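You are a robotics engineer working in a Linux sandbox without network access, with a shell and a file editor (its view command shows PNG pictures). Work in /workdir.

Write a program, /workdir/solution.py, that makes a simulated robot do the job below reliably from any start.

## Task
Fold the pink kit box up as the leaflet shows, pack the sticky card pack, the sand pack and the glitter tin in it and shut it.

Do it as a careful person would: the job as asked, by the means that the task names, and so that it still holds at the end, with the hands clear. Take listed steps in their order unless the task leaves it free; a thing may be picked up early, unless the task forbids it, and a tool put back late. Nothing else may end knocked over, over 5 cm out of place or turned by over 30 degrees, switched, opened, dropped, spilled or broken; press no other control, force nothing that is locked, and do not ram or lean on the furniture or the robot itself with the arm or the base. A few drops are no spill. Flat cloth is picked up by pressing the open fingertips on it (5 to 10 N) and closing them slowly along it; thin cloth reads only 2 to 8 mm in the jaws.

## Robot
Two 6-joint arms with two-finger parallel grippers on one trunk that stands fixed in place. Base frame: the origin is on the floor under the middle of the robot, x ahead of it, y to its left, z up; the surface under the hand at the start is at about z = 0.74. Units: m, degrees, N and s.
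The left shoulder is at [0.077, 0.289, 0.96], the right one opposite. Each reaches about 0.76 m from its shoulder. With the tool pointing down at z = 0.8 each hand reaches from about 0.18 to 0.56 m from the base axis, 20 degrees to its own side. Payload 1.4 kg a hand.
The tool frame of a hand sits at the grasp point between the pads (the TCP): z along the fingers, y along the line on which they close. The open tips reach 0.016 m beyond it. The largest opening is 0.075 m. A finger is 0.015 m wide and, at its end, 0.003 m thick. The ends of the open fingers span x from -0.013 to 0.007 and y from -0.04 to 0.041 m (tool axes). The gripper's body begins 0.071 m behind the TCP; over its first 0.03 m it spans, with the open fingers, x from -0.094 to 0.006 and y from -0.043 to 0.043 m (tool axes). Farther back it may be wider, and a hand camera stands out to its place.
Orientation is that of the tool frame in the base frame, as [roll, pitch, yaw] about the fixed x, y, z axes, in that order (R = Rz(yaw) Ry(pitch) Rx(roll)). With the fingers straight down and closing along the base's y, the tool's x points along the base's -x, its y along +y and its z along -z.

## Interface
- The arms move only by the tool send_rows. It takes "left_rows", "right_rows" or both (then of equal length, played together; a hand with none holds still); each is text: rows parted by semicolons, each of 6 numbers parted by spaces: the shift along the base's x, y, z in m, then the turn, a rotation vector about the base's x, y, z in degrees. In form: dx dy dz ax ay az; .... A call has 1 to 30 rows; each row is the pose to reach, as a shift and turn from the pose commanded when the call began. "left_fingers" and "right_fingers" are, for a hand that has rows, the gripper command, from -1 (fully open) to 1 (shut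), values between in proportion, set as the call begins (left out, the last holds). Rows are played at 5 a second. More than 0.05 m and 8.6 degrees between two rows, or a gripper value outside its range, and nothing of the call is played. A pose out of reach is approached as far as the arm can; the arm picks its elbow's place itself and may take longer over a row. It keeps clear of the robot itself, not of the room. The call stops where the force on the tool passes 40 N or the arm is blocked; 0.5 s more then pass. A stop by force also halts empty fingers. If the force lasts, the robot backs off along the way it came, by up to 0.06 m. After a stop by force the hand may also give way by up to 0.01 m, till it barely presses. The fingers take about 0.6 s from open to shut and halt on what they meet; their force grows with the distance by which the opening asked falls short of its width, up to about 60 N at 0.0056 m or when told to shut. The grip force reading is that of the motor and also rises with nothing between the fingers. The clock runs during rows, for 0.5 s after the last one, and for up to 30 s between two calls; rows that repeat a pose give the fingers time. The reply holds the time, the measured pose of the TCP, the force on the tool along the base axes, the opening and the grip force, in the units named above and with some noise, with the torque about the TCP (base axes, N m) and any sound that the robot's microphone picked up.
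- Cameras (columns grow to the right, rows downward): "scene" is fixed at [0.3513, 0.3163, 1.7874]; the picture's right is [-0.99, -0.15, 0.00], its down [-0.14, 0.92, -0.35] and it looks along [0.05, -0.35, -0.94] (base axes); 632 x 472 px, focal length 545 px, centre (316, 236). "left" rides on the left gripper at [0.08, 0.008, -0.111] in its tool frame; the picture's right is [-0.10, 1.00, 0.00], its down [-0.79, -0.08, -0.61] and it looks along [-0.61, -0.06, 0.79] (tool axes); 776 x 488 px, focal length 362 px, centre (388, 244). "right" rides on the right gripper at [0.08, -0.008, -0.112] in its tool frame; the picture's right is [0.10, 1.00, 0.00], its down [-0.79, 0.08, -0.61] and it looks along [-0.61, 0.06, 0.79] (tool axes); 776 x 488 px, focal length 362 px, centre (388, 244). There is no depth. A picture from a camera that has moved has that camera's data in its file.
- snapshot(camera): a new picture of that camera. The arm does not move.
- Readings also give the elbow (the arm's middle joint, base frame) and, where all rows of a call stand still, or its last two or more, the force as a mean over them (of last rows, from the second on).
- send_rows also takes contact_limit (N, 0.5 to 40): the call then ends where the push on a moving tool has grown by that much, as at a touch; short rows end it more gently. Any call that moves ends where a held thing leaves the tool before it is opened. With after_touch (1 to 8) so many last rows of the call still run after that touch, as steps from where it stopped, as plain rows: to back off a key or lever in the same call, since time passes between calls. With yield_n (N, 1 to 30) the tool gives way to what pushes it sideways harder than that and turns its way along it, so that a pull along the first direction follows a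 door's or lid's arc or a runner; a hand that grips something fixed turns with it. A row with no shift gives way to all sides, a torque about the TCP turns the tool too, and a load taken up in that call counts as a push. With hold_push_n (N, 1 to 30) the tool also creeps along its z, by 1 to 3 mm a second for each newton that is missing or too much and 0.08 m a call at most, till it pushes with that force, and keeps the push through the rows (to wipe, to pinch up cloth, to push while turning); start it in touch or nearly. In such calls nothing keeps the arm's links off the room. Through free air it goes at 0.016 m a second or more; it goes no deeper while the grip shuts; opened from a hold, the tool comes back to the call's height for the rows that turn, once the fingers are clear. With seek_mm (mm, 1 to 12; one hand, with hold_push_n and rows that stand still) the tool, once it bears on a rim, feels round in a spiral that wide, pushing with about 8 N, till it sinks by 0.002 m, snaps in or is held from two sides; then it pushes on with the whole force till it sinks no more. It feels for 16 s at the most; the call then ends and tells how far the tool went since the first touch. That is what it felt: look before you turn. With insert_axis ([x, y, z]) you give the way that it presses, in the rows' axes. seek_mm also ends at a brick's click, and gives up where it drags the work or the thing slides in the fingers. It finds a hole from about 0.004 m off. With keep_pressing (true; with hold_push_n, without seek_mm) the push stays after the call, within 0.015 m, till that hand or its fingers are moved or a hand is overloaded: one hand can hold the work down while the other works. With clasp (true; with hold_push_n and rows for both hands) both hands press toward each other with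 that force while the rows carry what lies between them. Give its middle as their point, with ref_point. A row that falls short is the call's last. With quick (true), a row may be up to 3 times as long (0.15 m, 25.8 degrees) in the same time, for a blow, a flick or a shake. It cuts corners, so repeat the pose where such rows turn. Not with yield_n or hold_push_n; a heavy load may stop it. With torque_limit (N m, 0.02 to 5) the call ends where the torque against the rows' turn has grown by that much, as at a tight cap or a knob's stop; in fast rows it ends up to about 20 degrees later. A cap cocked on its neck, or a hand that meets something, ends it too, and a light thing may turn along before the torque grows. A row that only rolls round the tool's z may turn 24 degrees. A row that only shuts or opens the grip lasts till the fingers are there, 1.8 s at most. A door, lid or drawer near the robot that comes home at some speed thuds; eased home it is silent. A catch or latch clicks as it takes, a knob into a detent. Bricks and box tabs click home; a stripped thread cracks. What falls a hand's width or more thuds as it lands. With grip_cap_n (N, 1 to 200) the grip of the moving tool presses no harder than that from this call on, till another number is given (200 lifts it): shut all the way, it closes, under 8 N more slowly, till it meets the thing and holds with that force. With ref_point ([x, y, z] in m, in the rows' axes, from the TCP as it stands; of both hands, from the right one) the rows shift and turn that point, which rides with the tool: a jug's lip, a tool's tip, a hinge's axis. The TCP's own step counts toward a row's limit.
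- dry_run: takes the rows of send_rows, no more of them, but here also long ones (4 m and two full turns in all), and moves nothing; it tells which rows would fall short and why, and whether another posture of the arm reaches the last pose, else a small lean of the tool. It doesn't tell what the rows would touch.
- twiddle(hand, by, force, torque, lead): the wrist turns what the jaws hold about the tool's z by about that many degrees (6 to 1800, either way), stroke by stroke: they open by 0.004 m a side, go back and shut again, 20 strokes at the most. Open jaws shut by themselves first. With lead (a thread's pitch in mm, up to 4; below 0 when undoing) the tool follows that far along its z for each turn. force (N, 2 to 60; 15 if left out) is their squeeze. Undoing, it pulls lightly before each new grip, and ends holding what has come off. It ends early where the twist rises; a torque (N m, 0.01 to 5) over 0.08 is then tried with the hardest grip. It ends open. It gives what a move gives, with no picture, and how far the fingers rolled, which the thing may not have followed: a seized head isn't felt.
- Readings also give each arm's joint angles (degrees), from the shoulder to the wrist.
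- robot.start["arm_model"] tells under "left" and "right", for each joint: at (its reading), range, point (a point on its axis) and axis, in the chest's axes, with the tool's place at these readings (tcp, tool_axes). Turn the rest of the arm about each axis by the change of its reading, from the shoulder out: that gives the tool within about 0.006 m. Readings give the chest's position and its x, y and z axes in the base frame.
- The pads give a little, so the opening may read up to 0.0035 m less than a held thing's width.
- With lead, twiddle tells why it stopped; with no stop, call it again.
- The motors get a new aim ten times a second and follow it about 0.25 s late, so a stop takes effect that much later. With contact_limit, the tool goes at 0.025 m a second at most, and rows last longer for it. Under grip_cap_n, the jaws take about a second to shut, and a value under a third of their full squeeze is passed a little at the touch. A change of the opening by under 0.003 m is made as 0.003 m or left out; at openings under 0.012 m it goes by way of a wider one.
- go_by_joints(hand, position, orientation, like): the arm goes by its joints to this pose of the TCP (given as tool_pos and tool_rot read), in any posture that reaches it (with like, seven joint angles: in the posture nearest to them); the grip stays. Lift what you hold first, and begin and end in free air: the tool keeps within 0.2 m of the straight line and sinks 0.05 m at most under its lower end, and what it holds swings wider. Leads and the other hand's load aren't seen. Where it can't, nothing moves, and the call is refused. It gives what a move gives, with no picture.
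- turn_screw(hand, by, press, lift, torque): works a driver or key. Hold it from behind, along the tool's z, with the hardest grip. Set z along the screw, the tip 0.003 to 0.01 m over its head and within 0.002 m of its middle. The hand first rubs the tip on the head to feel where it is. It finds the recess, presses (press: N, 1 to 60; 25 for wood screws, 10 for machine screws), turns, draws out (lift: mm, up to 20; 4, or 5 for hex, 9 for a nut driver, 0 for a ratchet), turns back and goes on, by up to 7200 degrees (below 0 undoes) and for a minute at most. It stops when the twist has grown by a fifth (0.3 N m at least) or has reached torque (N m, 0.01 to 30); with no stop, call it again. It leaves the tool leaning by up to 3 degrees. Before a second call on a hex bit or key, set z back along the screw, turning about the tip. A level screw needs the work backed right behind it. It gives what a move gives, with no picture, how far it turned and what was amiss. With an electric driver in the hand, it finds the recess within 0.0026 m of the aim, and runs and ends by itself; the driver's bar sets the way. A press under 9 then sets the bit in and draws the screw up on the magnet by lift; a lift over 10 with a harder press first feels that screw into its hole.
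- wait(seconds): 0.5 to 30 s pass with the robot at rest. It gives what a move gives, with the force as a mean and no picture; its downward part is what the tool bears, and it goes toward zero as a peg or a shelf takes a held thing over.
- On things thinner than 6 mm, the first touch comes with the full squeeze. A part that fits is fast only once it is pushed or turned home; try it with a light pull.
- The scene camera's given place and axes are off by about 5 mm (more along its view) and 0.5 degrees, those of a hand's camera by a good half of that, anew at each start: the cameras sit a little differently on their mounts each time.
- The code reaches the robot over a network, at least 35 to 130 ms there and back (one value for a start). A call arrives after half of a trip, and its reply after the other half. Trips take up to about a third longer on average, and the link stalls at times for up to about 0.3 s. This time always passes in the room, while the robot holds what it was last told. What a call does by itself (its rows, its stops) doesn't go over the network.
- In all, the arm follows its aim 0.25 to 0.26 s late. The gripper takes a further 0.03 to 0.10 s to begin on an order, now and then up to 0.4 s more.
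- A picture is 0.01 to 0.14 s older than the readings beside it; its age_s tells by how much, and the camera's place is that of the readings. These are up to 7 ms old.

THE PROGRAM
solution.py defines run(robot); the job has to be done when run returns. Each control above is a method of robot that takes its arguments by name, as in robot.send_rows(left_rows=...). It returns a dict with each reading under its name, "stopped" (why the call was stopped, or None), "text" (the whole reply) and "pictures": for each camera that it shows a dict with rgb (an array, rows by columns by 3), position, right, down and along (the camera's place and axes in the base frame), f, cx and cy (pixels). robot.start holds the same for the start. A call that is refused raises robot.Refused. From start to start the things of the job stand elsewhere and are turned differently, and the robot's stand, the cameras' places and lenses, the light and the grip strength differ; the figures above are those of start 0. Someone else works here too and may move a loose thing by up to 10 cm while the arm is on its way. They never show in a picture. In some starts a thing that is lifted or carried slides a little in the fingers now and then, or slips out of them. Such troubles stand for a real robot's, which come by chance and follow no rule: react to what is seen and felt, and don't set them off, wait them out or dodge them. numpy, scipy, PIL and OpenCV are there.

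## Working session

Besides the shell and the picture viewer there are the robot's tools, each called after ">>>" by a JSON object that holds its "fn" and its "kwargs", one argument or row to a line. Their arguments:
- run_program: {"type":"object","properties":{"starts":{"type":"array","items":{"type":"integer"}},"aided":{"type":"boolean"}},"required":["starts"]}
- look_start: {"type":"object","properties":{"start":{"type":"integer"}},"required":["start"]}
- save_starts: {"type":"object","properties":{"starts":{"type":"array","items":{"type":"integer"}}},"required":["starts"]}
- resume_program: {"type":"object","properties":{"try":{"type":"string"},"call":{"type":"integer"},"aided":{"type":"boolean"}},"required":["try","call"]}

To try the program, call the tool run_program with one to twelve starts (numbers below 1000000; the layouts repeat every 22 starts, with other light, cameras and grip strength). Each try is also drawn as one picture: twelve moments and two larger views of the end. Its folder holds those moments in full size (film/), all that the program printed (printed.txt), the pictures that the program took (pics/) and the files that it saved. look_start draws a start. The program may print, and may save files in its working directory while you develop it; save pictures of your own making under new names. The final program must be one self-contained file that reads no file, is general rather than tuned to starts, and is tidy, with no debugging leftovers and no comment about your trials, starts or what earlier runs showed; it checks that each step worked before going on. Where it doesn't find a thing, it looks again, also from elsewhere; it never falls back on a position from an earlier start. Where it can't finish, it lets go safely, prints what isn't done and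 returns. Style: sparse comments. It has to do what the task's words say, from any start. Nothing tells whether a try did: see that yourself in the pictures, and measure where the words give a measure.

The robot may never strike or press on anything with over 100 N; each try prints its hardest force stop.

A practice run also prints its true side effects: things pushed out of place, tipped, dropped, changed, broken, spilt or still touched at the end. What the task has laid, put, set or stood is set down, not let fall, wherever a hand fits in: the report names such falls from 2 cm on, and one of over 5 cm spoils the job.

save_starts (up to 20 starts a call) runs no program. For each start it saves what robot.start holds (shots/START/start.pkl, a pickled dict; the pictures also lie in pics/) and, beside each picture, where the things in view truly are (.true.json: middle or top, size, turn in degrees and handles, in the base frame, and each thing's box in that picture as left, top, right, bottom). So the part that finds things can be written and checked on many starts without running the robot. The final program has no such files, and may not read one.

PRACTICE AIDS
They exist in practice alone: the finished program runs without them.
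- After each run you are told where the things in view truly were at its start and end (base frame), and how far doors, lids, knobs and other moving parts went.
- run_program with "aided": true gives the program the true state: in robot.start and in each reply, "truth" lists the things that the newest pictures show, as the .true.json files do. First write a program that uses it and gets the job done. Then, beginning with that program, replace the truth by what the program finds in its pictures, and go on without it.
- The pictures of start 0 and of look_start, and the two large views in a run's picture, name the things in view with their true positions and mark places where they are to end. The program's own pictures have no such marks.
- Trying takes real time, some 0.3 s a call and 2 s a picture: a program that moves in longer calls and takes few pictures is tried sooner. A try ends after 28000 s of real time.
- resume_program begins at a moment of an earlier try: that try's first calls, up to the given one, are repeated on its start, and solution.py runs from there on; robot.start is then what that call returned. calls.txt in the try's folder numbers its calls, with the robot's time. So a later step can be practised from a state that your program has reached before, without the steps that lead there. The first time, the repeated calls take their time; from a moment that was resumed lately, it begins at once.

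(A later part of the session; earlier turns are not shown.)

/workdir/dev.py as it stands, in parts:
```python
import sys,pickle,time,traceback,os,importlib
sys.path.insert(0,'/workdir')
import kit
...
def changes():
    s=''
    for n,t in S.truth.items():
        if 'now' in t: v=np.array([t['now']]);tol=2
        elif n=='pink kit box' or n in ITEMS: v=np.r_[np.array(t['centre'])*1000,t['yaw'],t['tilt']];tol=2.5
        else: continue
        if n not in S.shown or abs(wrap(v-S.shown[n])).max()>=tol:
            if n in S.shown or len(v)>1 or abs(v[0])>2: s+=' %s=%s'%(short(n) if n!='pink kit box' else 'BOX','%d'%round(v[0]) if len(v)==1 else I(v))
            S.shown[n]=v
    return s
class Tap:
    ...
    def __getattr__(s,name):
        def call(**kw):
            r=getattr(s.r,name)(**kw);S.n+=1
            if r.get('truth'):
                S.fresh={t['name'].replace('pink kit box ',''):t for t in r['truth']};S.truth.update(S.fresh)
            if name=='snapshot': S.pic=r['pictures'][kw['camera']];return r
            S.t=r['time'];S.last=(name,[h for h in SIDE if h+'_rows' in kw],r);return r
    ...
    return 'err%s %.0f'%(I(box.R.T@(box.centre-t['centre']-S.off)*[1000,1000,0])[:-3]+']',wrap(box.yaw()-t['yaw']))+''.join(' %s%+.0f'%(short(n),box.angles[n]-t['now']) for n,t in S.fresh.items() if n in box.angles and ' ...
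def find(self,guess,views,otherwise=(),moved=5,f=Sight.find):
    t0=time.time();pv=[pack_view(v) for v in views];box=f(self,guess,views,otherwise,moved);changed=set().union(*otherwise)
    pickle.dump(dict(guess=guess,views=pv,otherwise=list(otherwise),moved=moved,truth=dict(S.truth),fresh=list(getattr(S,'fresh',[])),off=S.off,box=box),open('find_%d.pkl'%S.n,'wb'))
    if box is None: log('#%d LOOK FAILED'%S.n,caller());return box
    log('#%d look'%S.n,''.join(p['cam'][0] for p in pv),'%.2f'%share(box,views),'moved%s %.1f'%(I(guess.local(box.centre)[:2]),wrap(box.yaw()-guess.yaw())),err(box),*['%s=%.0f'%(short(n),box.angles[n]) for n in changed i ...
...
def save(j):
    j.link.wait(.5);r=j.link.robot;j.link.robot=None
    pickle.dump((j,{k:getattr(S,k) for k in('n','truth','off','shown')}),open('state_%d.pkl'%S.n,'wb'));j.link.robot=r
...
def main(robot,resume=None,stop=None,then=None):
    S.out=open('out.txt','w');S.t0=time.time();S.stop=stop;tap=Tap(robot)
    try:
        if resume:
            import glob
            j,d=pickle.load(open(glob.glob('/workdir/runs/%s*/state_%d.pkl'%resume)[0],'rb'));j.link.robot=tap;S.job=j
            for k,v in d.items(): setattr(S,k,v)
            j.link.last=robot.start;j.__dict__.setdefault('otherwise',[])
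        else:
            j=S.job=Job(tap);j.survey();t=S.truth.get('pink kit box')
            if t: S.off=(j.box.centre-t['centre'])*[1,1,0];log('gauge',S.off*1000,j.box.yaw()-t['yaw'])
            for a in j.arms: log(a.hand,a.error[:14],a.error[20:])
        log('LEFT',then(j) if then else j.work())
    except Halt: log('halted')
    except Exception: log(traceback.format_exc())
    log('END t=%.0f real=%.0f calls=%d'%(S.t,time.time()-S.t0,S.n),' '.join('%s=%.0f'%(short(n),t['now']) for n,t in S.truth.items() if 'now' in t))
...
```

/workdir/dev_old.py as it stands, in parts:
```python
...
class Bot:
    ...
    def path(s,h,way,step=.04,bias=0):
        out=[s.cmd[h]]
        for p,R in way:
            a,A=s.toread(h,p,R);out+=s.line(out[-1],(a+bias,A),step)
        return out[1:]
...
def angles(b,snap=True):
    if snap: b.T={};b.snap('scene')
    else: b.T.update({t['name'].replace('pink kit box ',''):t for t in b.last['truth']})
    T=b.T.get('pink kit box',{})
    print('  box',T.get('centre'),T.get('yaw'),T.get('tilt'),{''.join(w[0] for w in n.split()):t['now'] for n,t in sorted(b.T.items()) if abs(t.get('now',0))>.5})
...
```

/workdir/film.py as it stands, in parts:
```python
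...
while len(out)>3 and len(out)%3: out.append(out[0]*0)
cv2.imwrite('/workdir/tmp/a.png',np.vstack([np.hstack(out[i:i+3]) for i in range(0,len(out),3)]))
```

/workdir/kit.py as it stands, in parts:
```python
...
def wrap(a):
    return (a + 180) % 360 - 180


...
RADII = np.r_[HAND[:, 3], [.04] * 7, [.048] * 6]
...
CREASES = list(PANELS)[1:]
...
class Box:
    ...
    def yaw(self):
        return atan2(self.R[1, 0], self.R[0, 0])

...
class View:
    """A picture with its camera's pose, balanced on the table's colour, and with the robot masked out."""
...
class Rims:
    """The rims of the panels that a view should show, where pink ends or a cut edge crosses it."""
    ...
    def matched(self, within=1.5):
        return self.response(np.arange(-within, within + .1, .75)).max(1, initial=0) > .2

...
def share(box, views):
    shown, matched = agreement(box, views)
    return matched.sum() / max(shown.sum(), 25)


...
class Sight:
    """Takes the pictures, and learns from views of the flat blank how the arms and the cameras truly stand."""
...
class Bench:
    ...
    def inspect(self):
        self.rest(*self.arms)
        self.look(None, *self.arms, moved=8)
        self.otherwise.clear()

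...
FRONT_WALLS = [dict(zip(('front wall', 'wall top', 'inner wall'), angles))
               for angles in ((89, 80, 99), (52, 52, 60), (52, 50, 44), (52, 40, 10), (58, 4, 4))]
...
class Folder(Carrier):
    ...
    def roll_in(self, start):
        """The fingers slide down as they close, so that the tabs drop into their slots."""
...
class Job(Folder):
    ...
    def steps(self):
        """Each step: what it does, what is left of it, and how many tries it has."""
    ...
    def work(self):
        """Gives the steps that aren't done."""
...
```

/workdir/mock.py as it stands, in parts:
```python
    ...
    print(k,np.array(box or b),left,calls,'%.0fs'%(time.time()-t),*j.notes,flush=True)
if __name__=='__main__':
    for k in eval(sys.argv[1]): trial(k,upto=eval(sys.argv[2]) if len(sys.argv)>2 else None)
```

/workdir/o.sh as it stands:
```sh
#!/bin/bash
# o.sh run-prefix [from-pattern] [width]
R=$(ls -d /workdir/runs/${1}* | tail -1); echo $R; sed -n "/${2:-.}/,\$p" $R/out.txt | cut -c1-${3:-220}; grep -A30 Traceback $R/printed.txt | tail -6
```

```bash
cd /workdir && cat > vis.py <<'E'
import sys,pickle,glob,os,re
sys.path.insert(0,'/workdir')
from kit import *
np.set_printoptions(precision=1,suppress=True,linewidth=250)
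def short(n): return ''.join(w[0] for w in n.split())
def folder(run): return glob.glob('/workdir/runs/%s*'%run)[0]
def pictures(run):
    R=folder(run);ns=[int(l.split()[0]) for l in open(R+'/calls.txt') if l.strip().endswith('snapshot')]
    fs=sorted([f for f in glob.glob(R+'/pics/*.png') if not os.path.basename(f).startswith('000')],key=lambda f:int(os.path.basename(f).split('_')[0]))
    return dict(zip(ns[::-1],fs[::-1]))
def load(run,n,kind='find'):
    d=pickle.load(open('%s/%s_%d.pkl'%(folder(run),kind,n),'rb'));P=pictures(run);vs=[]
    for v in d['views']:
        assert v['cam'] in P[v['n']],(v['n'],P[v['n']])
        rgb=cv2.imread(P[v['n']])[...,::-1]
        w=View(dict(v['meta'],rgb=rgb),*v['given'],v['robot'],np.tile(RADII,2),v['balance']);w.arm=None if v['cam']=='scene' else v['cam'];w.rgb=rgb;vs.append(w)
    d['views']=vs;return d
def true_angles(d): return {n:t['now'] for n,t in d['truth'].items() if n in CREASES}
def draw(box,views,out='/workdir/tmp/a.png',scale=1.0,crop=True):
    ims=[]
    for v in views:
        k=2;im=cv2.resize(v.rgb[...,::-1],None,fx=k,fy=k,interpolation=cv2.INTER_CUBIC);im=np.clip(im*1.4,0,255).astype('u1');im[cv2.resize(v.free,None,fx=k,fy=k)<.5]//=2
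        r=Rims(box,v)
        for p,m in zip(r.pixel,r.matched()): cv2.circle(im,tuple(int(x) for x in (p+.5)*k),2,(0,255,0) if m else (255,0,0),-1)
        if crop and len(r.pixel):
            a=np.maximum(r.pixel.min(0)*k-50,0).astype(int);b=(r.pixel.max(0)*k+50).astype(int);im=im[a[1]:b[1],a[0]:b[0]]
        ims.append(cv2.resize(im,None,fx=480*scale/im.shape[0],fy=480*scale/im.shape[0],interpolation=cv2.INTER_AREA))
    h=min(i.shape[0] for i in ims);cv2.imwrite(out,np.hstack([i[:h] for i in ims]))
def errs(box,d,tol=4):
    t=d['truth'].get('pink kit box');T=true_angles(d)
    if box is None: return 'NONE'
    return '%.2f %s %.1f '%(share(box,d['views']),(box.R.T@(box.centre-t['centre']-d['off'])*1000)[:2],wrap(box.yaw()-t['yaw']))+' '.join('%s=%.0f(%.0f)'%(short(n),box.angles[n],a) for n,a in T.items() if abs(box.angles[n]-a)>tol)
def refind(d,otherwise=None):
    for v in d['views']: v.position,v.axes=v.given
    return Sight.find(Sight.__new__(Sight),d['guess'],d['views'],d.get('otherwise',[]) if otherwise is None else otherwise,d['moved'])
if __name__=='__main__':
    d=load(sys.argv[1],int(sys.argv[2]));b=refind(d);print(errs(b,d));draw(b or d['guess'],d['views'],scale=float(sys.argv[3]) if len(sys.argv)>3 else 1)
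E
cat > tmp/t7.py <<'E'
import sys;sys.path.insert(0,'/workdir')
from vis import *
import time
d=load('064',365);t=time.time();b=refind(d,FRONT_WALLS[1:]+[{'left front ear':85}]);print(errs(b,d),time.time()-t);draw(b,d['views'],scale=.9)
E
python3 tmp/t7.py; cat > solution.py <<'E'
import sys
sys.path.insert(0,'/workdir')
import dev
from kit import *
def f(j):
    j.roll_in(150);j.inspect();j.steps=lambda s=j.steps():s[3:];return j.work()
def run(robot): dev.main(robot,resume=('065',343),then=f,stop='pack')
E
sed -i 's/j.link.wait(.5);r=j.link.robot;j.link.robot=None/j.link.wait(.5);r=j.link.robot;j.link.robot=None;j.__dict__.pop("steps",0)/' dev.py
```

```text
0.98 [-5.9  2. ] 0.4 rfe=79(84) 0.8553318977355957
```

View /workdir/tmp/a.png

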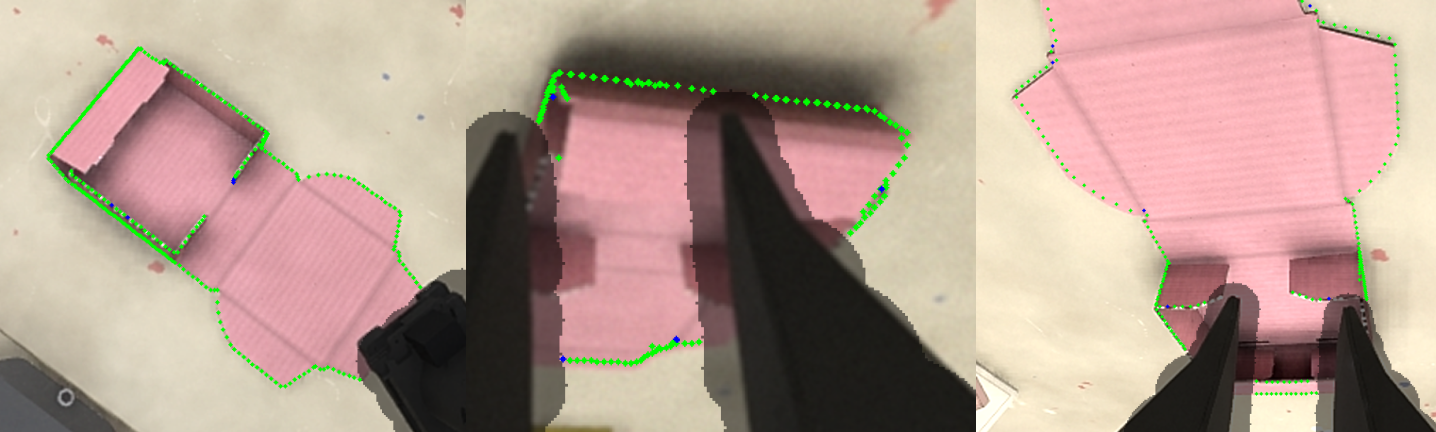

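>>> {"fn": "resume_program", "kwargs": {
  "try": "065_start2",
  "call": 343,
  "aided": true
}}

```text
start 2: the program ran to its end; ended at 946 s after 356 calls; force stops 0; side effects: none; picture: runs/066_start2/film.png
truly, at the start (base frame, m): pink kit box middle [0.457, 0.055, 0.741], turned -57.0 degrees; sticky card pack middle [0.555, -0.267, 0.748], turned -3.0 degrees; pink kit box inside top [0.458, 0.056, 0.743], turned -57.0 degrees; sand pack middle [0.287, 0.194, 0.749], turned 179.0 degrees; glitter tin middle [0.408, 0.306, 0.749], turned -127.0 degrees; pink kit box inner wall middle [0.336, -0.022, 0.741], turned to 0.0 degrees (shut 90.0, open 0.0); pink kit box wall top middle [0.358, -0.008, 0.741], turned to -0.0 degrees (shut 90.0, open 0.0); pink kit box right front ear middle [0.431, -0.079, 0.741], turned to -0.0 degrees (shut 90.0, open 0.0); pink kit box front wall middle [0.38, 0.006, 0.741], turned to -0.0 degrees (shut 90.0, open 0.0); pink kit box left front ear middle [0.324, 0.088, 0.741], turned to -0.0 degrees (shut 90.0, open 0.0); pink kit box left side middle [0.403, 0.139, 0.741], turned to -0.0 degrees (shut 90.0, open 0.0); pink kit box right side middle [0.511, -0.028, 0.741], turned to -0.0 degrees (shut 90.0, open 0.0); pink kit box left back ear middle [0.48, 0.188, 0.741], turned to 0.0 degrees (shut 90.0, open 0.0); pink kit box back wall middle [0.534, 0.105, 0.741], turned to -0.0 degrees (shut 90.0, open 0.0); pink kit box right back ear middle [0.587, 0.021, 0.741], turned to 0.0 degrees (shut 90.0, open 0.0); pink kit box left lid wing middle [0.561, 0.228, 0.741], turned to 0.0 degrees (shut 90.0, open 0.0)
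truly, at the end (base frame, m): pink kit box middle [0.49, 0.01, 0.741], turned 146.0 degrees; sticky card pack middle [0.451, -0.465, 0.748], turned -2.0 degrees; pink kit box inside top [0.49, 0.008, 0.743], turned 146.0 degrees; sand pack middle [0.308, 0.388, 0.749], turned 179.0 degrees; glitter tin middle [0.417, 0.377, 0.749], turned -126.0 degrees; pink kit box lid flap middle [0.362, -0.185, 0.839], turned to 1.3 degrees (shut 90.0, open 0.0); pink kit box left lid wing middle [0.473, -0.177, 0.798], turned to 1.4 degrees (shut 90.0, open 0.0); pink kit box lid middle [0.4, -0.126, 0.797], turned to 1.8 degrees (shut 90.0, open 0.0); pink kit box right lid wing middle [0.325, -0.079, 0.798], turned to 1.3 degrees (shut 90.0, open 0.0); pink kit box right side middle [0.426, 0.052, 0.764], turned to 89.0 degrees (shut 90.0, open 0.0); pink kit box back wall middle [0.441, -0.064, 0.753], turned to 29.3 degrees (shut 90.0, open 0.0); pink kit box left back ear middle [0.497, -0.074, 0.764], turned to 89.2 degrees (shut 90.0, open 0.0); pink kit box wall top middle [0.527, 0.065, 0.787], turned to 84.0 degrees (shut 90.0, open 0.0); pink kit box right back ear middle [0.411, -0.017, 0.764], turned to 88.8 degrees (shut 90.0, open 0.0); pink kit box front wall middle [0.529, 0.068, 0.764], turned to 89.4 degrees (shut 90.0, open 0.0); pink kit box inner wall middle [0.525, 0.062, 0.765], turned to 95.0 degrees (shut 90.0, open 0.0)
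truly, parts that move: pink kit box inner wall turns from 90 (shut) to 0 (open) degrees: 0 at the start, 0 to 99.6 on the way, 95 at the end; pink kit box wall top turns from 90 (shut) to 0 (open) degrees: -0 at the start, -0 to 96.5 on the way, 84 at the end; pink kit box right front ear turns from 90 (shut) to 0 (open) degrees: -0 at the start, -0 to 99.2 on the way, 89.6 at the end; pink kit box front wall turns from 90 (shut) to 0 (open) degrees: -0 at the start, -0 to 90.9 on the way, 89.4 at the end; pink kit box left front ear turns from 90 (shut) to 0 (open) degrees: -0 at the start, -0 to 97.6 on the way, 89.6 at the end; pink kit box left side turns from 90 (shut) to 0 (open) degrees: -0 at the start, -0 to 90.2 on the way, 89 at the end; pink kit box right side turns from 90 (shut) to 0 (open) degrees: -0 at the start, -0 to 89.7 on the way, 89 at the end; pink kit box left back ear turns from 90 (shut) to 0 (open) degrees: 0 at the start, 0 to 89.9 on the way, 89.2 at the end
```

```bash
cd /workdir && ./o.sh 066 . 170
```

```text
/workdir/runs/066_start2
#344 roll_in:1647 L e[2 1 -3] F[-1 0 1] g22.0 iw=58
#345 roll_in:1647 L e[1 1 0] F[0 1 0] g17.4 iw=76 wt=87
#346 roll_in:1649 L e[0 2 2] F[0 0 -12] g15.4 iw=85 wt=81
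#347 roll_in:1649 L e[-1 -2 -4] F[0 0 2] g11.3 iw=100 STOP stopped in row 3 (left hand): the held thing left the tool; the commanded pose is now the measured one
#348 roll_in:1649 L e[-1 -2 -5] F[0 0 2] g11.3
#349 roll_in:1649 L e[-1 -3 -6] F[0 0 -1] g9.3 HEARD click, click
#350 roll_in:1649 L e[-1 -5 -9] F[0 0 5] g16.2
#351 release:1257>roll_in L e[-2 -3 -5] F[0 0 9] g16.2
#352 grip:368>release L e[-2 -3 -3] F[0 0 9] g30.2
#353 release:1259>roll_in L e[-5 0 -2] F[1 -1 5] g30.2
#354 release:1257>roll_in R e[-1 -3 2] F[0 0 -2] g2.0 BOX=[432 -12 744 178 1]
#355 grip:368>release R e[-2 -6 4] F[-1 0 -6] g26.1
#356 release:1259>roll_in R e[-11 -10 9] F[1 -1 -10] g26.1 q[31 20 118 22 64 -51] miss[-0.1 -0.4 -0.6 -2.  -0.5  1.7]
#361 look slr 0.96 moved[-7 -3] -0.2 err[-4 3] 0 wt-16  
#362 
=== #362 fold_front  t=531 real=42 [432 -10 178]
#364 look r 0.99 moved[3 -2] -0.4 err[0 1] -0 rfe-9 wt-16  
#365 take:1432>fold_front R e[2 -4 9] F[-3 -1 -10] g29.9
#366 take:1435>fold_front R e[-2 -5 10] F[-3 -3 -14] g29.9
#369 grip:368>pinch R e[-2 -3 4] F[-2 -1 -9] g2.0 BOX=[437 -13 743 177 1]
#370 take:1441>fold_front R e[-4 -2 4] F[0 -1 -12] g2.0
#372 look l 0.88 moved[-3 3] -1.3 err[0 2] -1 wt-16 lfe-47 rfe-105  
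#373 raise_front:1624>fold_front L e[0 2 1] F[0 2 3] g62.6
#374 roll_in:1647>fold_front L e[2 -4 -9] F[0 -2 1] g36.5 BOX=[437 -20 742 174 1]
#375 roll_in:1647>fold_front L e[1 -2 -7] F[0 -1 2] g32.5
#376 roll_in:1647>fold_front L e[1 -3 -7] F[0 -1 2] g27.5
#377 roll_in:1647>fold_front L e[0 1 -3] F[0 0 -2] g22.6
#378 roll_in:1647>fold_front L e[-1 2 -4] F[0 0 0] g16.5
#379 roll_in:1649>fold_front L e[1 0 -5] F[-1 -1 1] g13.6
#380 roll_in:1649>fold_front L e[1 1 -7] F[0 -2 4] g11.0 BOX=[437 -17 743 176 1]
#381 roll_in:1649>fold_front L e[0 0 -11] F[0 -2 10] g9.3
#382 roll_in:1649>fold_front L e[-2 -3 -9] F[0 -1 2] g16.5
#383 release:1257>roll_in L e[-4 -2 -3] F[1 0 5] g16.2
#384 grip:368>release L e[-3 -1 -1] F[1 0 3] g30.2
#385 release:1259>roll_in L e[-3 -2 -2] F[1 0 6] g30.2
#386 release:1257>roll_in R e[-1 -3 4] F[-1 0 -3] g2.0 BOX=[436 -14 744 176 1]
#387 grip:368>release R e[-2 -2 4] F[-1 0 -4] g26.1
#388 release:1259>roll_in R e[-9 -7 10] F[0 -3 -13] g26.1 q[32 20 119 21 65 -49] miss[-0.3 -0.8 -0.4 -1.5 -0.6  1.3]
#393 look slr 0.95 moved[-5 0] 0.4 err[-5 1] 1 wt-17  
#394 
=== #394 fold_front  t=573 real=106 [436 -12 177]
#396 look r 0.97 moved[4 -2] 0.0 err[-1 -1] 1 wt-17  
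#397 take:1432>stroke R e[-3 -3 10] F[-8 -2 -32] g29.9
#398 take:1435>stroke R e[-5 -6 12] F[-9 -2 -38] g29.9 q[46 57 64 43 110 48] miss[ 0.7  0.9 -3.2  2.4  2.4  1.1]
#401 grip:368>pinch R e[-8 -8 14] F[-9 -3 -39] g8.7 q[45 57 64 42 109 47] miss[ 0.4  0.8 -3.3  1.6  1.2 -0.2] BOX=[437 -8 742 177 0]
#402 take:1441>stroke R e[-7 -9 13] F[-7 -2 -35] g8.7 q[45 57 64 42 109 47] miss[ 0.5  0.7 -3.1  1.4  1.4 -0.1]
#403 carry:1423>stroke R e[-3 -6 11] F[-10 -2 -41] g8.7 q[47 51 72 41 109 46] miss[ 0.7  1.1 -3.4  2.8  1.9  1.5] BOX=[415 -16 753 178 1]
#404 settle:365>carry R e[-6 -8 11] F[-7 -2 -33] g8.7 q[47 51 73 39 108 45] miss[ 0.5  0.7 -2.7  1.3  1.3  0.5] BOX=[418 -13 753 179 0]
#405 settle:365>carry R e[-8 -11 15] F[-9 -3 -40] g8.7 q[47 51 72 39 108 45] miss[ 0.5  0.7 -3.3  1.2  0.9  0. ] BOX=[420 -9 755 180 1]
#406 carry:1426>stroke R e[-5 -7 13] F[-8 -2 -36] g8.7 q[46 52 73 38 108 45] miss[ 0.5  0.5 -2.8  2.   1.   0. ] BOX=[417 -13 742 180 0]
#407 release:1257>stroke R e[-6 -8 12] F[-8 -2 -36] g8.7 q[47 52 73 38 108 45] miss[ 0.5  0.6 -2.9  1.8  1.3  0.1]
#408 grip:368>release R e[-6 -8 13] F[-8 -2 -36] g25.8 q[47 52 73 37 108 45] miss[ 0.6  0.5 -2.9  1.7  1.2 -0. ]
#409 release:1259>stroke R e[-9 -10 10] F[-8 -2 -40] g25.8 q[49 45 75 44 109 48] miss[ 0.6  1.6 -3.7  1.6  1.9  1.2]
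#413 look slr 0.97 moved[0 -3] -0.3 err[-2 2] -0 wt-17  
#415 look r 0.96 moved[2 -1] -0.1 err[0 1] -0 rfe-7 wt-17  
#416 take:1432>fold_front R e[1 -4 5] F[-2 0 -4] g29.6
#417 take:1435>fold_front R e[-2 -6 7] F[-2 -1 -9] g29.6
#420 grip:368>pinch R e[-2 -3 3] F[0 0 -5] g2.0 BOX=[420 -14 743 179 1]
#421 take:1441>fold_front R e[-2 -3 3] F[0 0 -8] g2.0
#423 look l 0.88 moved[-1 2] -1.2 err[1 2] -1 wt-17 rfe-105 lfe-47  
#424 raise_front:1624>fold_front L e[0 2 2] F[0 3 1] g62.6
#425 roll_in:1647>fold_front L e[1 -5 -9] F[0 -1 0] g36.5 BOX=[421 -20 742 177 0]
#426 roll_in:1647>fold_front L e[-1 -2 -7] F[1 -1 0] g32.5
#427 roll_in:1647>fold_front L e[0 -1 -7] F[0 -2 6] g27.5
#428 roll_in:1647>fold_front L e[-1 2 -5] F[0 -1 6] g22.6
#429 roll_in:1647>fold_front L e[0 1 -6] F[0 0 11] g16.5
#430 roll_in:1649>fold_front L e[0 0 -7] F[0 -2 7] g13.6
#431 roll_in:1649>fold_front L e[0 0 -7] F[0 -1 4] g11.6 BOX=[421 -17 743 178 1]
#432 roll_in:1649>fold_front L e[0 -1 -8] F[0 -1 3] g9.3
#433 roll_in:1649>fold_front L e[-2 -3 -8] F[0 -1 3] g16.2 iw=98
#434 release:1257>roll_in L e[-3 -2 -4] F[1 -1 11] g16.2
#435 grip:368>release L e[-3 -3 -3] F[1 1 9] g30.2
#436 release:1259>roll_in L e[-3 -2 -3] F[0 0 10] g30.2
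#437 release:1257>roll_in R e[-4 -3 5] F[-1 -2 -8] g2.0
#438 grip:368>release R e[-4 -3 6] F[-1 -2 -10] g26.1
#439 release:1259>roll_in R e[-9 -11 10] F[-1 0 -13] g26.1 q[32 18 121 21 65 -50] miss[ 0.2 -0.5 -0.9 -1.4 -0.4  1.8]
#444 look slr 0.97 moved[-6 0] 0.3 err[-2 1] 1 wt-17  
#445 
=== #445 fold_front  t=637 real=190 [420 -13 179]
#447 look r 0.98 moved[2 -1] -0.4 err[0 0] 0 rfe-9 wt-17  
#448 take:1432>fold_front R e[-1 -2 7] F[-2 -5 -17] g29.9
#449 take:1435>fold_front R e[-4 -4 8] F[-2 -6 -18] g29.9
#452 grip:368>pinch R e[-4 -2 3] F[-1 -4 -15] g2.0 BOX=[427 -16 743 177 1]
#453 take:1441>fold_front R e[-4 -3 3] F[0 0 -11] g2.0
#455 look l 0.92 moved[-4 4] -1.3 err[0 3] -0 wt-17 rfe-105  
#456 raise_front:1624>fold_front L e[0 1 3] F[0 3 1] g62.6 BOX=[425 -19 742 176 1]
#457 roll_in:1647>fold_front L e[1 -6 -9] F[0 0 -3] g36.5 BOX=[424 -23 742 175 0]
#458 roll_in:1647>fold_front L e[1 -1 -6] F[0 -2 4] g32.5
#459 roll_in:1647>fold_front L e[0 -3 -7] F[0 -1 0] g27.5
#460 roll_in:1647>fold_front L e[1 0 -5] F[-1 -1 7] g22.6
#461 roll_in:1647>fold_front L e[-1 0 -6] F[0 0 8] g16.5
#462 roll_in:1649>fold_front L e[-2 0 -5] F[0 -1 -1] g13.6
#463 roll_in:1649>fold_front L e[-1 0 -8] F[0 -1 4] g10.7 BOX=[424 -20 742 177 1]
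#464 roll_in:1649>fold_front L e[-2 -1 -8] F[1 -1 0] g8.7
#465 roll_in:1649>fold_front L e[-2 -3 -9] F[1 0 1] g15.9
#466 release:1257>roll_in L e[-4 -2 -3] F[1 0 5] g15.7
#467 grip:368>release L e[-4 -2 -1] F[1 0 -1] g29.9
#468 release:1259>roll_in L e[-4 -1 -2] F[1 -1 2] g29.9
#469 release:1257>roll_in R e[-3 0 4] F[0 -2 -6] g2.0
#470 grip:368>release R e[-3 0 4] F[-1 -2 -7] g26.1
#471 release:1259>roll_in R e[-10 -9 9] F[1 -2 -11] g26.1 q[32 18 121 20 65 -49] miss[-0.1 -0.3 -0.7 -1.8 -0.4  1.5]
#476 look slr 0.97 moved[-5 0] 0.2 err[-5 2] 0 wt-5  
#477 
=== #477 raise_back  t=677 real=246 [426 -17 177]
#479 look l 0.84 moved[5 -3] -0.5 err[0 -1] -0 wt-5 rfe-8  
#480 take:1432>stroke L e[1 0 0] F[-2 0 -5] g29.9
#481 take:1435>stroke L e[1 -1 1] F[-2 1 -3] g29.9
#484 grip:368>pinch L e[0 2 0] F[-1 -1 1] g8.7
#485 take:1441>stroke L e[1 2 0] F[0 -1 2] g8.7
#486 carry:1423>stroke L e[3 -2 -1] F[0 0 3] g8.7 BOX=[417 -14 753 180 1]
#489 carry:1426>stroke L e[4 -1 0] F[-1 -1 2] g8.7 BOX=[417 -15 743 -180 1]
#490 hold_at:1480>raise_back L e[2 -1 -1] F[2 -1 1] g8.7
#492 look r 0.98 moved[3 1] 0.4 err[2 3] 0 wt-5 rfe-8  
#493 lift_under:1612>raise_back L e[1 0 -1] F[2 -1 7] g8.7 BOX=[418 -17 775 180 0]
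#494 lift_under:1613>raise_back R e[-2 -5 8] F[3 13 11] g0.0 BOX=[415 -15 774 179 1]
#497 lift_under:1615>raise_back R e[-6 -3 5] F[6 14 13] g0.0 BOX=[417 1 770 -179 4] l=2
#498 lift_under:1616>raise_back L e[2 -14 -2] F[1 4 -4] g9.0 q[38 36 105 17 105 34] miss[-0.4 -0.   0.3  1.7  1.7 -0.3] BOX=[419 -1 741 -180 0] wt=83 l=5
#499 raise_back:1673 R e[-6 -5 8] F[9 18 13] g0.0 BOX=[419 -5 741 180 0] l=2
#500 raise_back:1677 R e[-11 -3 7] F[13 17 13] g0.0 q[-24 28 112 36 36 7] miss[ 1.3 -2.7  1.3 -4.4  1.5  5.9] bw=34
#501 release:1257>raise_back L e[2 -3 -1] F[0 1 1] g8.7 BOX=[418 -14 742 179 0]
#502 grip:368>release L e[2 -2 -1] F[1 0 3] g29.9
#503 release:1259>raise_back L e[-2 3 2] F[0 -1 -1] g29.9
#508 look slr 0.98 moved[-4 -5] -1.4 err[-2 0] 0 wt-5  
#509 
=== #509 fold_wings  t=726 real=306 [416 -11 179]
#511 look l 0.94 moved[2 0] -0.2 err[-1 -1] -0 wt-5  
#512 take:1432>stroke L e[5 -3 -3] F[-1 -1 3] g29.9
#513 take:1435>stroke L e[3 -2 -2] F[0 0 3] g29.9
#516 grip:368>pinch L e[-2 1 2] F[0 0 -1] g8.7
#517 take:1441>stroke L e[-2 2 2] F[-1 0 -4] g8.7
#518 carry:1423>stroke L e[-1 -1 -1] F[3 -1 7] g8.7 BOX=[486 -12 747 149 1]
#519 settle:365>carry L e[2 1 -1] F[1 0 3] g8.7 BOX=[480 -11 746 147 1]
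#521 carry:1426>stroke L e[1 0 0] F[0 0 0] g8.7 BOX=[482 -12 742 148 1]
#522 hold_at:1480>fold_wings L e[-2 0 -1] F[3 0 -1] g8.7
#524 look r 0.95 moved[3 0] 1.6 err[2 0] 2 wt-6  
#525 bend:1684>fold_wings R e[-2 -7 6] F[-3 9 9] g31.9
#526 bend:1685>fold_wings R e[-2 1 8] F[-2 0 4] g32.2 BOX=[488 -3 741 148 0]
#529 grip:368>pinch R e[-5 2 5] F[0 0 5] g0.0 BOX=[489 0 741 147 0]
!!! FAILED the right hand missed its grip fold_wings:1700>bend:1687>pinch:1254
#530 let_go:1267 L e[-1 -3 2] F[-1 1 -3] g9.0
#531 grip:368>let_go L e[-1 -2 2] F[-1 0 -2] g31.0 BOX=[490 4 741 147 0]
#532 let_go:1269 L e[-4 -1 -1] F[1 0 0] g31.0
#533 let_go:1267 R e[1 -7 7] F[-3 8 8] g0.0
#534 grip:368>let_go R e[0 -7 6] F[-3 8 8] g22.0
#535 let_go:1269 R e[-7 -10 7] F[1 11 7] g22.0 q[-11 50 70 64 38 -9] miss[ 0.7 -1.9  1.1 -4.2  0.3  4.7] bw=31
#540 look slr 0.92 moved[1 -18] -2.4 err[0 0] 0 wt-7  
#541 
=== #541 fold_wings  t=764 real=353 [486 7 147]
#543 look l 0.90 moved[1 -2] -0.2 err[1 -2] -0 wt-7  
#544 take:1432>stroke L e[5 -1 -1] F[-1 0 1] g31.0
#545 take:1435>stroke L e[3 0 0] F[0 0 4] g31.0
#548 grip:368>pinch L e[-1 -1 0] F[-1 0 -2] g8.7 BOX=[492 7 742 147 0]
#549 take:1441>stroke L e[-1 0 0] F[0 0 0] g8.7
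#550 carry:1423>stroke L e[1 1 -1] F[1 0 3] g8.7 BOX=[483 -13 748 147 0]
#553 carry:1426>stroke L e[2 0 -1] F[2 0 5] g8.7 BOX=[483 -12 742 148 0]
#554 hold_at:1480>fold_wings L e[1 1 -2] F[3 0 1] g8.7
#556 look r 0.90 moved[1 1] -0.0 err[0 0] -0 wt-9  
#557 bend:1684>fold_wings R e[0 -7 8] F[-5 10 10] g31.9
#558 bend:1685>fold_wings R e[-1 0 10] F[-2 1 3] g32.2 BOX=[488 -3 742 147 0]
#561 grip:368>pinch R e[-3 0 6] F[-2 3 7] g0.0 BOX=[489 2 741 147 0]
!!! FAILED the right hand missed its grip fold_wings:1700>bend:1687>pinch:1254
#562 let_go:1267 L e[-1 -2 2] F[-1 1 -2] g9.0
#563 grip:368>let_go L e[-1 -1 2] F[-1 0 -3] g31.0 BOX=[490 9 741 147 0]
#564 let_go:1269 L e[-2 -2 -1] F[4 1 8] g31.0
#565 let_go:1267 R e[3 -6 7] F[-5 9 9] g0.0 BOX=[490 12 741 147 0]
#566 grip:368>let_go R e[1 -8 8] F[-4 11 10] g22.0
#567 let_go:1269 R e[-4 -10 6] F[-1 12 9] g22.0 q[-12 47 77 59 37 -8] miss[ 0.9 -2.2  1.6 -4.2  0.4  4.8]
#572 look slr 0.93 moved[7 -25] -0.9 err[0 0] 0 wt-9  
#573 
=== #573 fold_wings  t=800 real=399 [485 15 147]
#575 look l 0.88 moved[2 -2] -0.2 err[2 -1] -0 wt-9 rfe-4  
#576 take:1432>stroke L e[4 1 -2] F[-1 -1 1] g31.0
#577 take:1435>stroke L e[2 1 0] F[0 -1 2] g31.0
#580 grip:368>pinch L e[1 1 -1] F[-1 0 0] g8.7
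#581 take:1441>stroke L e[2 1 -1] F[1 0 3] g8.7
#582 carry:1423>stroke L e[1 0 -1] F[2 0 4] g8.7 BOX=[486 -13 748 147 1]
#585 carry:1426>stroke L e[2 -1 0] F[-1 0 -2] g8.7 BOX=[485 -13 743 148 1]
#586 hold_at:1480>fold_wings L e[1 0 -3] F[3 0 1] g8.7
#588 look r 0.89 moved[0 0] 0.0 err[1 1] 0 wt-10 rfe-4  
#589 bend:1684>fold_wings R e[-2 -7 6] F[-3 9 8] g31.9
#590 bend:1685>fold_wings R e[0 1 6] F[-3 1 6] g32.2 BOX=[491 -2 742 147 0]
#593 grip:368>pinch R e[0 -7 8] F[-3 8 7] g0.0
!!! FAILED the right hand missed its grip fold_wings:1700>bend:1687>pinch:1254
#594 let_go:1267 L e[0 0 2] F[0 0 1] g8.7
#595 grip:368>let_go L e[-1 0 2] F[0 0 1] g30.7
#596 let_go:1269 L e[0 0 0] F[2 0 6] g30.7
#597 let_go:1267 R e[0 -8 8] F[-3 9 8] g0.0
#598 grip:368>let_go R e[-2 -9 9] F[-2 10 7] g22.0 q[-7 49 82 47 36 -1] miss[ 0.8 -2.3  1.6 -3.4  0.3  4.1]
#599 let_go:1269 R e[-6 -11 8] F[0 12 7] g22.0 q[-13 48 75 60 36 -8] miss[ 0.8 -2.2  1.3 -4.2  0.3  5. ]
#604 look slr 0.93 moved[1 -10] -1.1 err[-1 0] -0 wt-10  
#605 
=== #605 fold_wings  t=836 real=442 [485 -1 147]
#607 look l 0.94 moved[1 -1] -0.2 err[1 -1] -0 wt-10  
#608 take:1432>stroke L e[6 1 0] F[-2 -1 0] g30.7
#609 take:1435>stroke L e[1 1 1] F[-2 -1 -3] g30.7
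#612 grip:368>pinch L e[-3 0 2] F[-2 0 -5] g8.7
#613 take:1441>stroke L e[-3 1 2] F[1 0 1] g8.7
#614 carry:1423>stroke L e[2 -1 -2] F[1 0 4] g8.7 BOX=[481 -9 743 148 1]
#616 settle:365>carry L e[-2 0 2] F[-1 0 -2] g8.7 BOX=[485 -11 746 148 1]
#617 carry:1426>stroke L e[1 -1 1] F[-1 0 -1] g8.7 BOX=[484 -10 742 148 0]
#618 hold_at:1480>fold_wings L e[-1 0 0] F[3 0 2] g8.7
#620 look r 0.88 moved[1 -2] 0.1 err[0 0] 0 wt-11  
#621 bend:1684>fold_wings R e[0 -8 6] F[-5 11 11] g31.9
#622 bend:1685>fold_wings R e[-2 2 7] F[-2 0 4] g32.2 BOX=[489 -2 742 148 0]
#625 grip:368>pinch R e[-5 1 4] F[0 1 7] g0.0 BOX=[490 3 741 147 0]
!!! FAILED the right hand missed its grip fold_wings:1700>bend:1687>pinch:1254
#626 let_go:1267 L e[-1 -3 2] F[0 1 -1] g9.0
#627 grip:368>let_go L e[0 -2 2] F[0 1 0] g31.0 BOX=[491 11 741 147 0]
#628 let_go:1269 L e[-2 -1 -1] F[3 0 5] g31.0
#629 let_go:1267 R e[1 -7 8] F[-3 8 6] g0.0 BOX=[491 14 741 147 0]
#630 grip:368>let_go R e[-1 -7 7] F[-2 9 7] g22.0
#631 let_go:1269 R e[-4 -9 6] F[-2 11 10] g22.0
#636 look slr 0.93 moved[7 -24] -1.1 err[0 1] -0 wt-12  
#637 
=== #637 fold_wings  t=873 real=482 [486 17 147]
#639 look l 0.89 moved[0 -2] -0.2 err[0 -1] -0 wt-12  
#640 take:1432>stroke L e[8 2 -2] F[1 -1 9] g31.0
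#641 take:1435>stroke L e[4 1 0] F[1 -1 6] g31.0
#644 grip:368>pinch L e[3 1 -4] F[1 0 6] g8.7
#645 take:1441>stroke L e[3 0 -3] F[1 0 4] g8.7
#646 carry:1423>stroke L e[2 0 0] F[2 0 6] g8.7 BOX=[485 -13 751 147 1]
#648 settle:365>carry L e[2 -1 -2] F[1 0 4] g8.7 BOX=[486 -13 748 148 1]
#649 carry:1426>stroke L e[2 0 0] F[-1 -1 -2] g8.7 BOX=[485 -12 744 148 1]
#650 hold_at:1480>fold_wings L e[3 1 -4] F[2 -1 0] g8.7
#652 look r 0.90 moved[1 -1] 0.1 err[-1 -1] 0 wt-12  
#653 bend:1684>fold_wings R e[0 -7 8] F[-4 9 8] g31.9
#654 bend:1685>fold_wings R e[0 1 7] F[-3 2 6] g32.2 BOX=[488 -1 742 147 0]
#657 grip:368>pinch R e[-6 1 5] F[0 1 5] g0.0 BOX=[489 2 741 147 0]
!!! FAILED the right hand missed its grip fold_wings:1700>bend:1687>pinch:1254
#658 let_go:1267 L e[0 -3 2] F[-1 1 -3] g9.0 llw=2
#659 grip:368>let_go L e[-1 -1 2] F[-2 0 -4] g31.0 BOX=[490 10 741 147 0]
#660 let_go:1269 L e[-3 -1 3] F[0 0 -2] g31.0
#661 let_go:1267 R e[1 -6 8] F[-3 8 7] g0.0
#662 grip:368>let_go R e[0 -6 7] F[-3 8 7] g22.0
#663 let_go:1269 R e[-3 -8 7] F[-2 10 9] g22.0
#668 look slr 0.93 moved[8 -23] -1.3 err[0 -1] -0 rfe-5 wt-12  
#669 
=== #669 fold_wings  t=910 real=522 [485 15 147]
#671 look l 0.94 moved[0 -1] -0.1 err[0 -2] -0 wt-13  
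#672 take:1432>stroke L e[6 0 0] F[-1 0 1] g31.0
#673 take:1435>stroke L e[2 1 1] F[0 -1 3] g31.0
#675 grip:368>pinch L e[0 1 0] F[0 0 0] g8.7 BOX=[491 14 742 147 0]
#676 take:1441>stroke L e[0 1 0] F[1 0 2] g8.7
#677 carry:1423>stroke L e[3 0 0] F[3 0 11] g8.7 BOX=[483 -11 748 147 0]
#680 carry:1426>stroke L e[3 0 0] F[0 0 3] g8.7 BOX=[484 -11 742 148 0]
#681 hold_at:1480>fold_wings L e[1 0 -1] F[2 0 1] g8.7
#683 look r 0.90 moved[3 0] 1.5 err[1 0] 2 wt-13  
#684 bend:1684>fold_wings R e[-2 -7 8] F[-4 9 11] g31.9
#685 bend:1685>fold_wings R e[-1 2 7] F[-2 0 5] g32.2 BOX=[489 -2 741 147 0] llw=-1
#688 grip:368>pinch R e[-5 1 5] F[0 0 4] g0.0 BOX=[489 2 741 147 0] llw=1
!!! FAILED the right hand missed its grip fold_wings:1700>bend:1687>pinch:1254
#689 let_go:1267 L e[-1 -3 2] F[-1 1 -1] g9.0
#690 grip:368>let_go L e[-1 -2 2] F[-1 1 -2] g31.0 BOX=[490 10 741 146 0] iw=95
#691 let_go:1269 L e[1 -3 -1] F[4 1 9] g31.0
#692 let_go:1267 R e[0 -5 8] F[-3 7 7] g0.0
#693 grip:368>let_go R e[-1 -6 7] F[-2 7 7] g22.0
#694 let_go:1269 R e[-3 -8 5] F[-2 10 10] g22.0
#699 look slr 0.93 moved[4 -22] -2.8 err[-1 0] 1 wt-13  
LEFT ['fold the wings', 'fold the flap', 'pack the items', 'shut the lid']
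END t=945 real=559 calls=699 iw=95 wt=84 rfe=90 fw=89 lfe=90 rs=89 ls=89 rbe=89 bw=29 lbe=89 l=2 llw=1 lf=1 rlw=1
```

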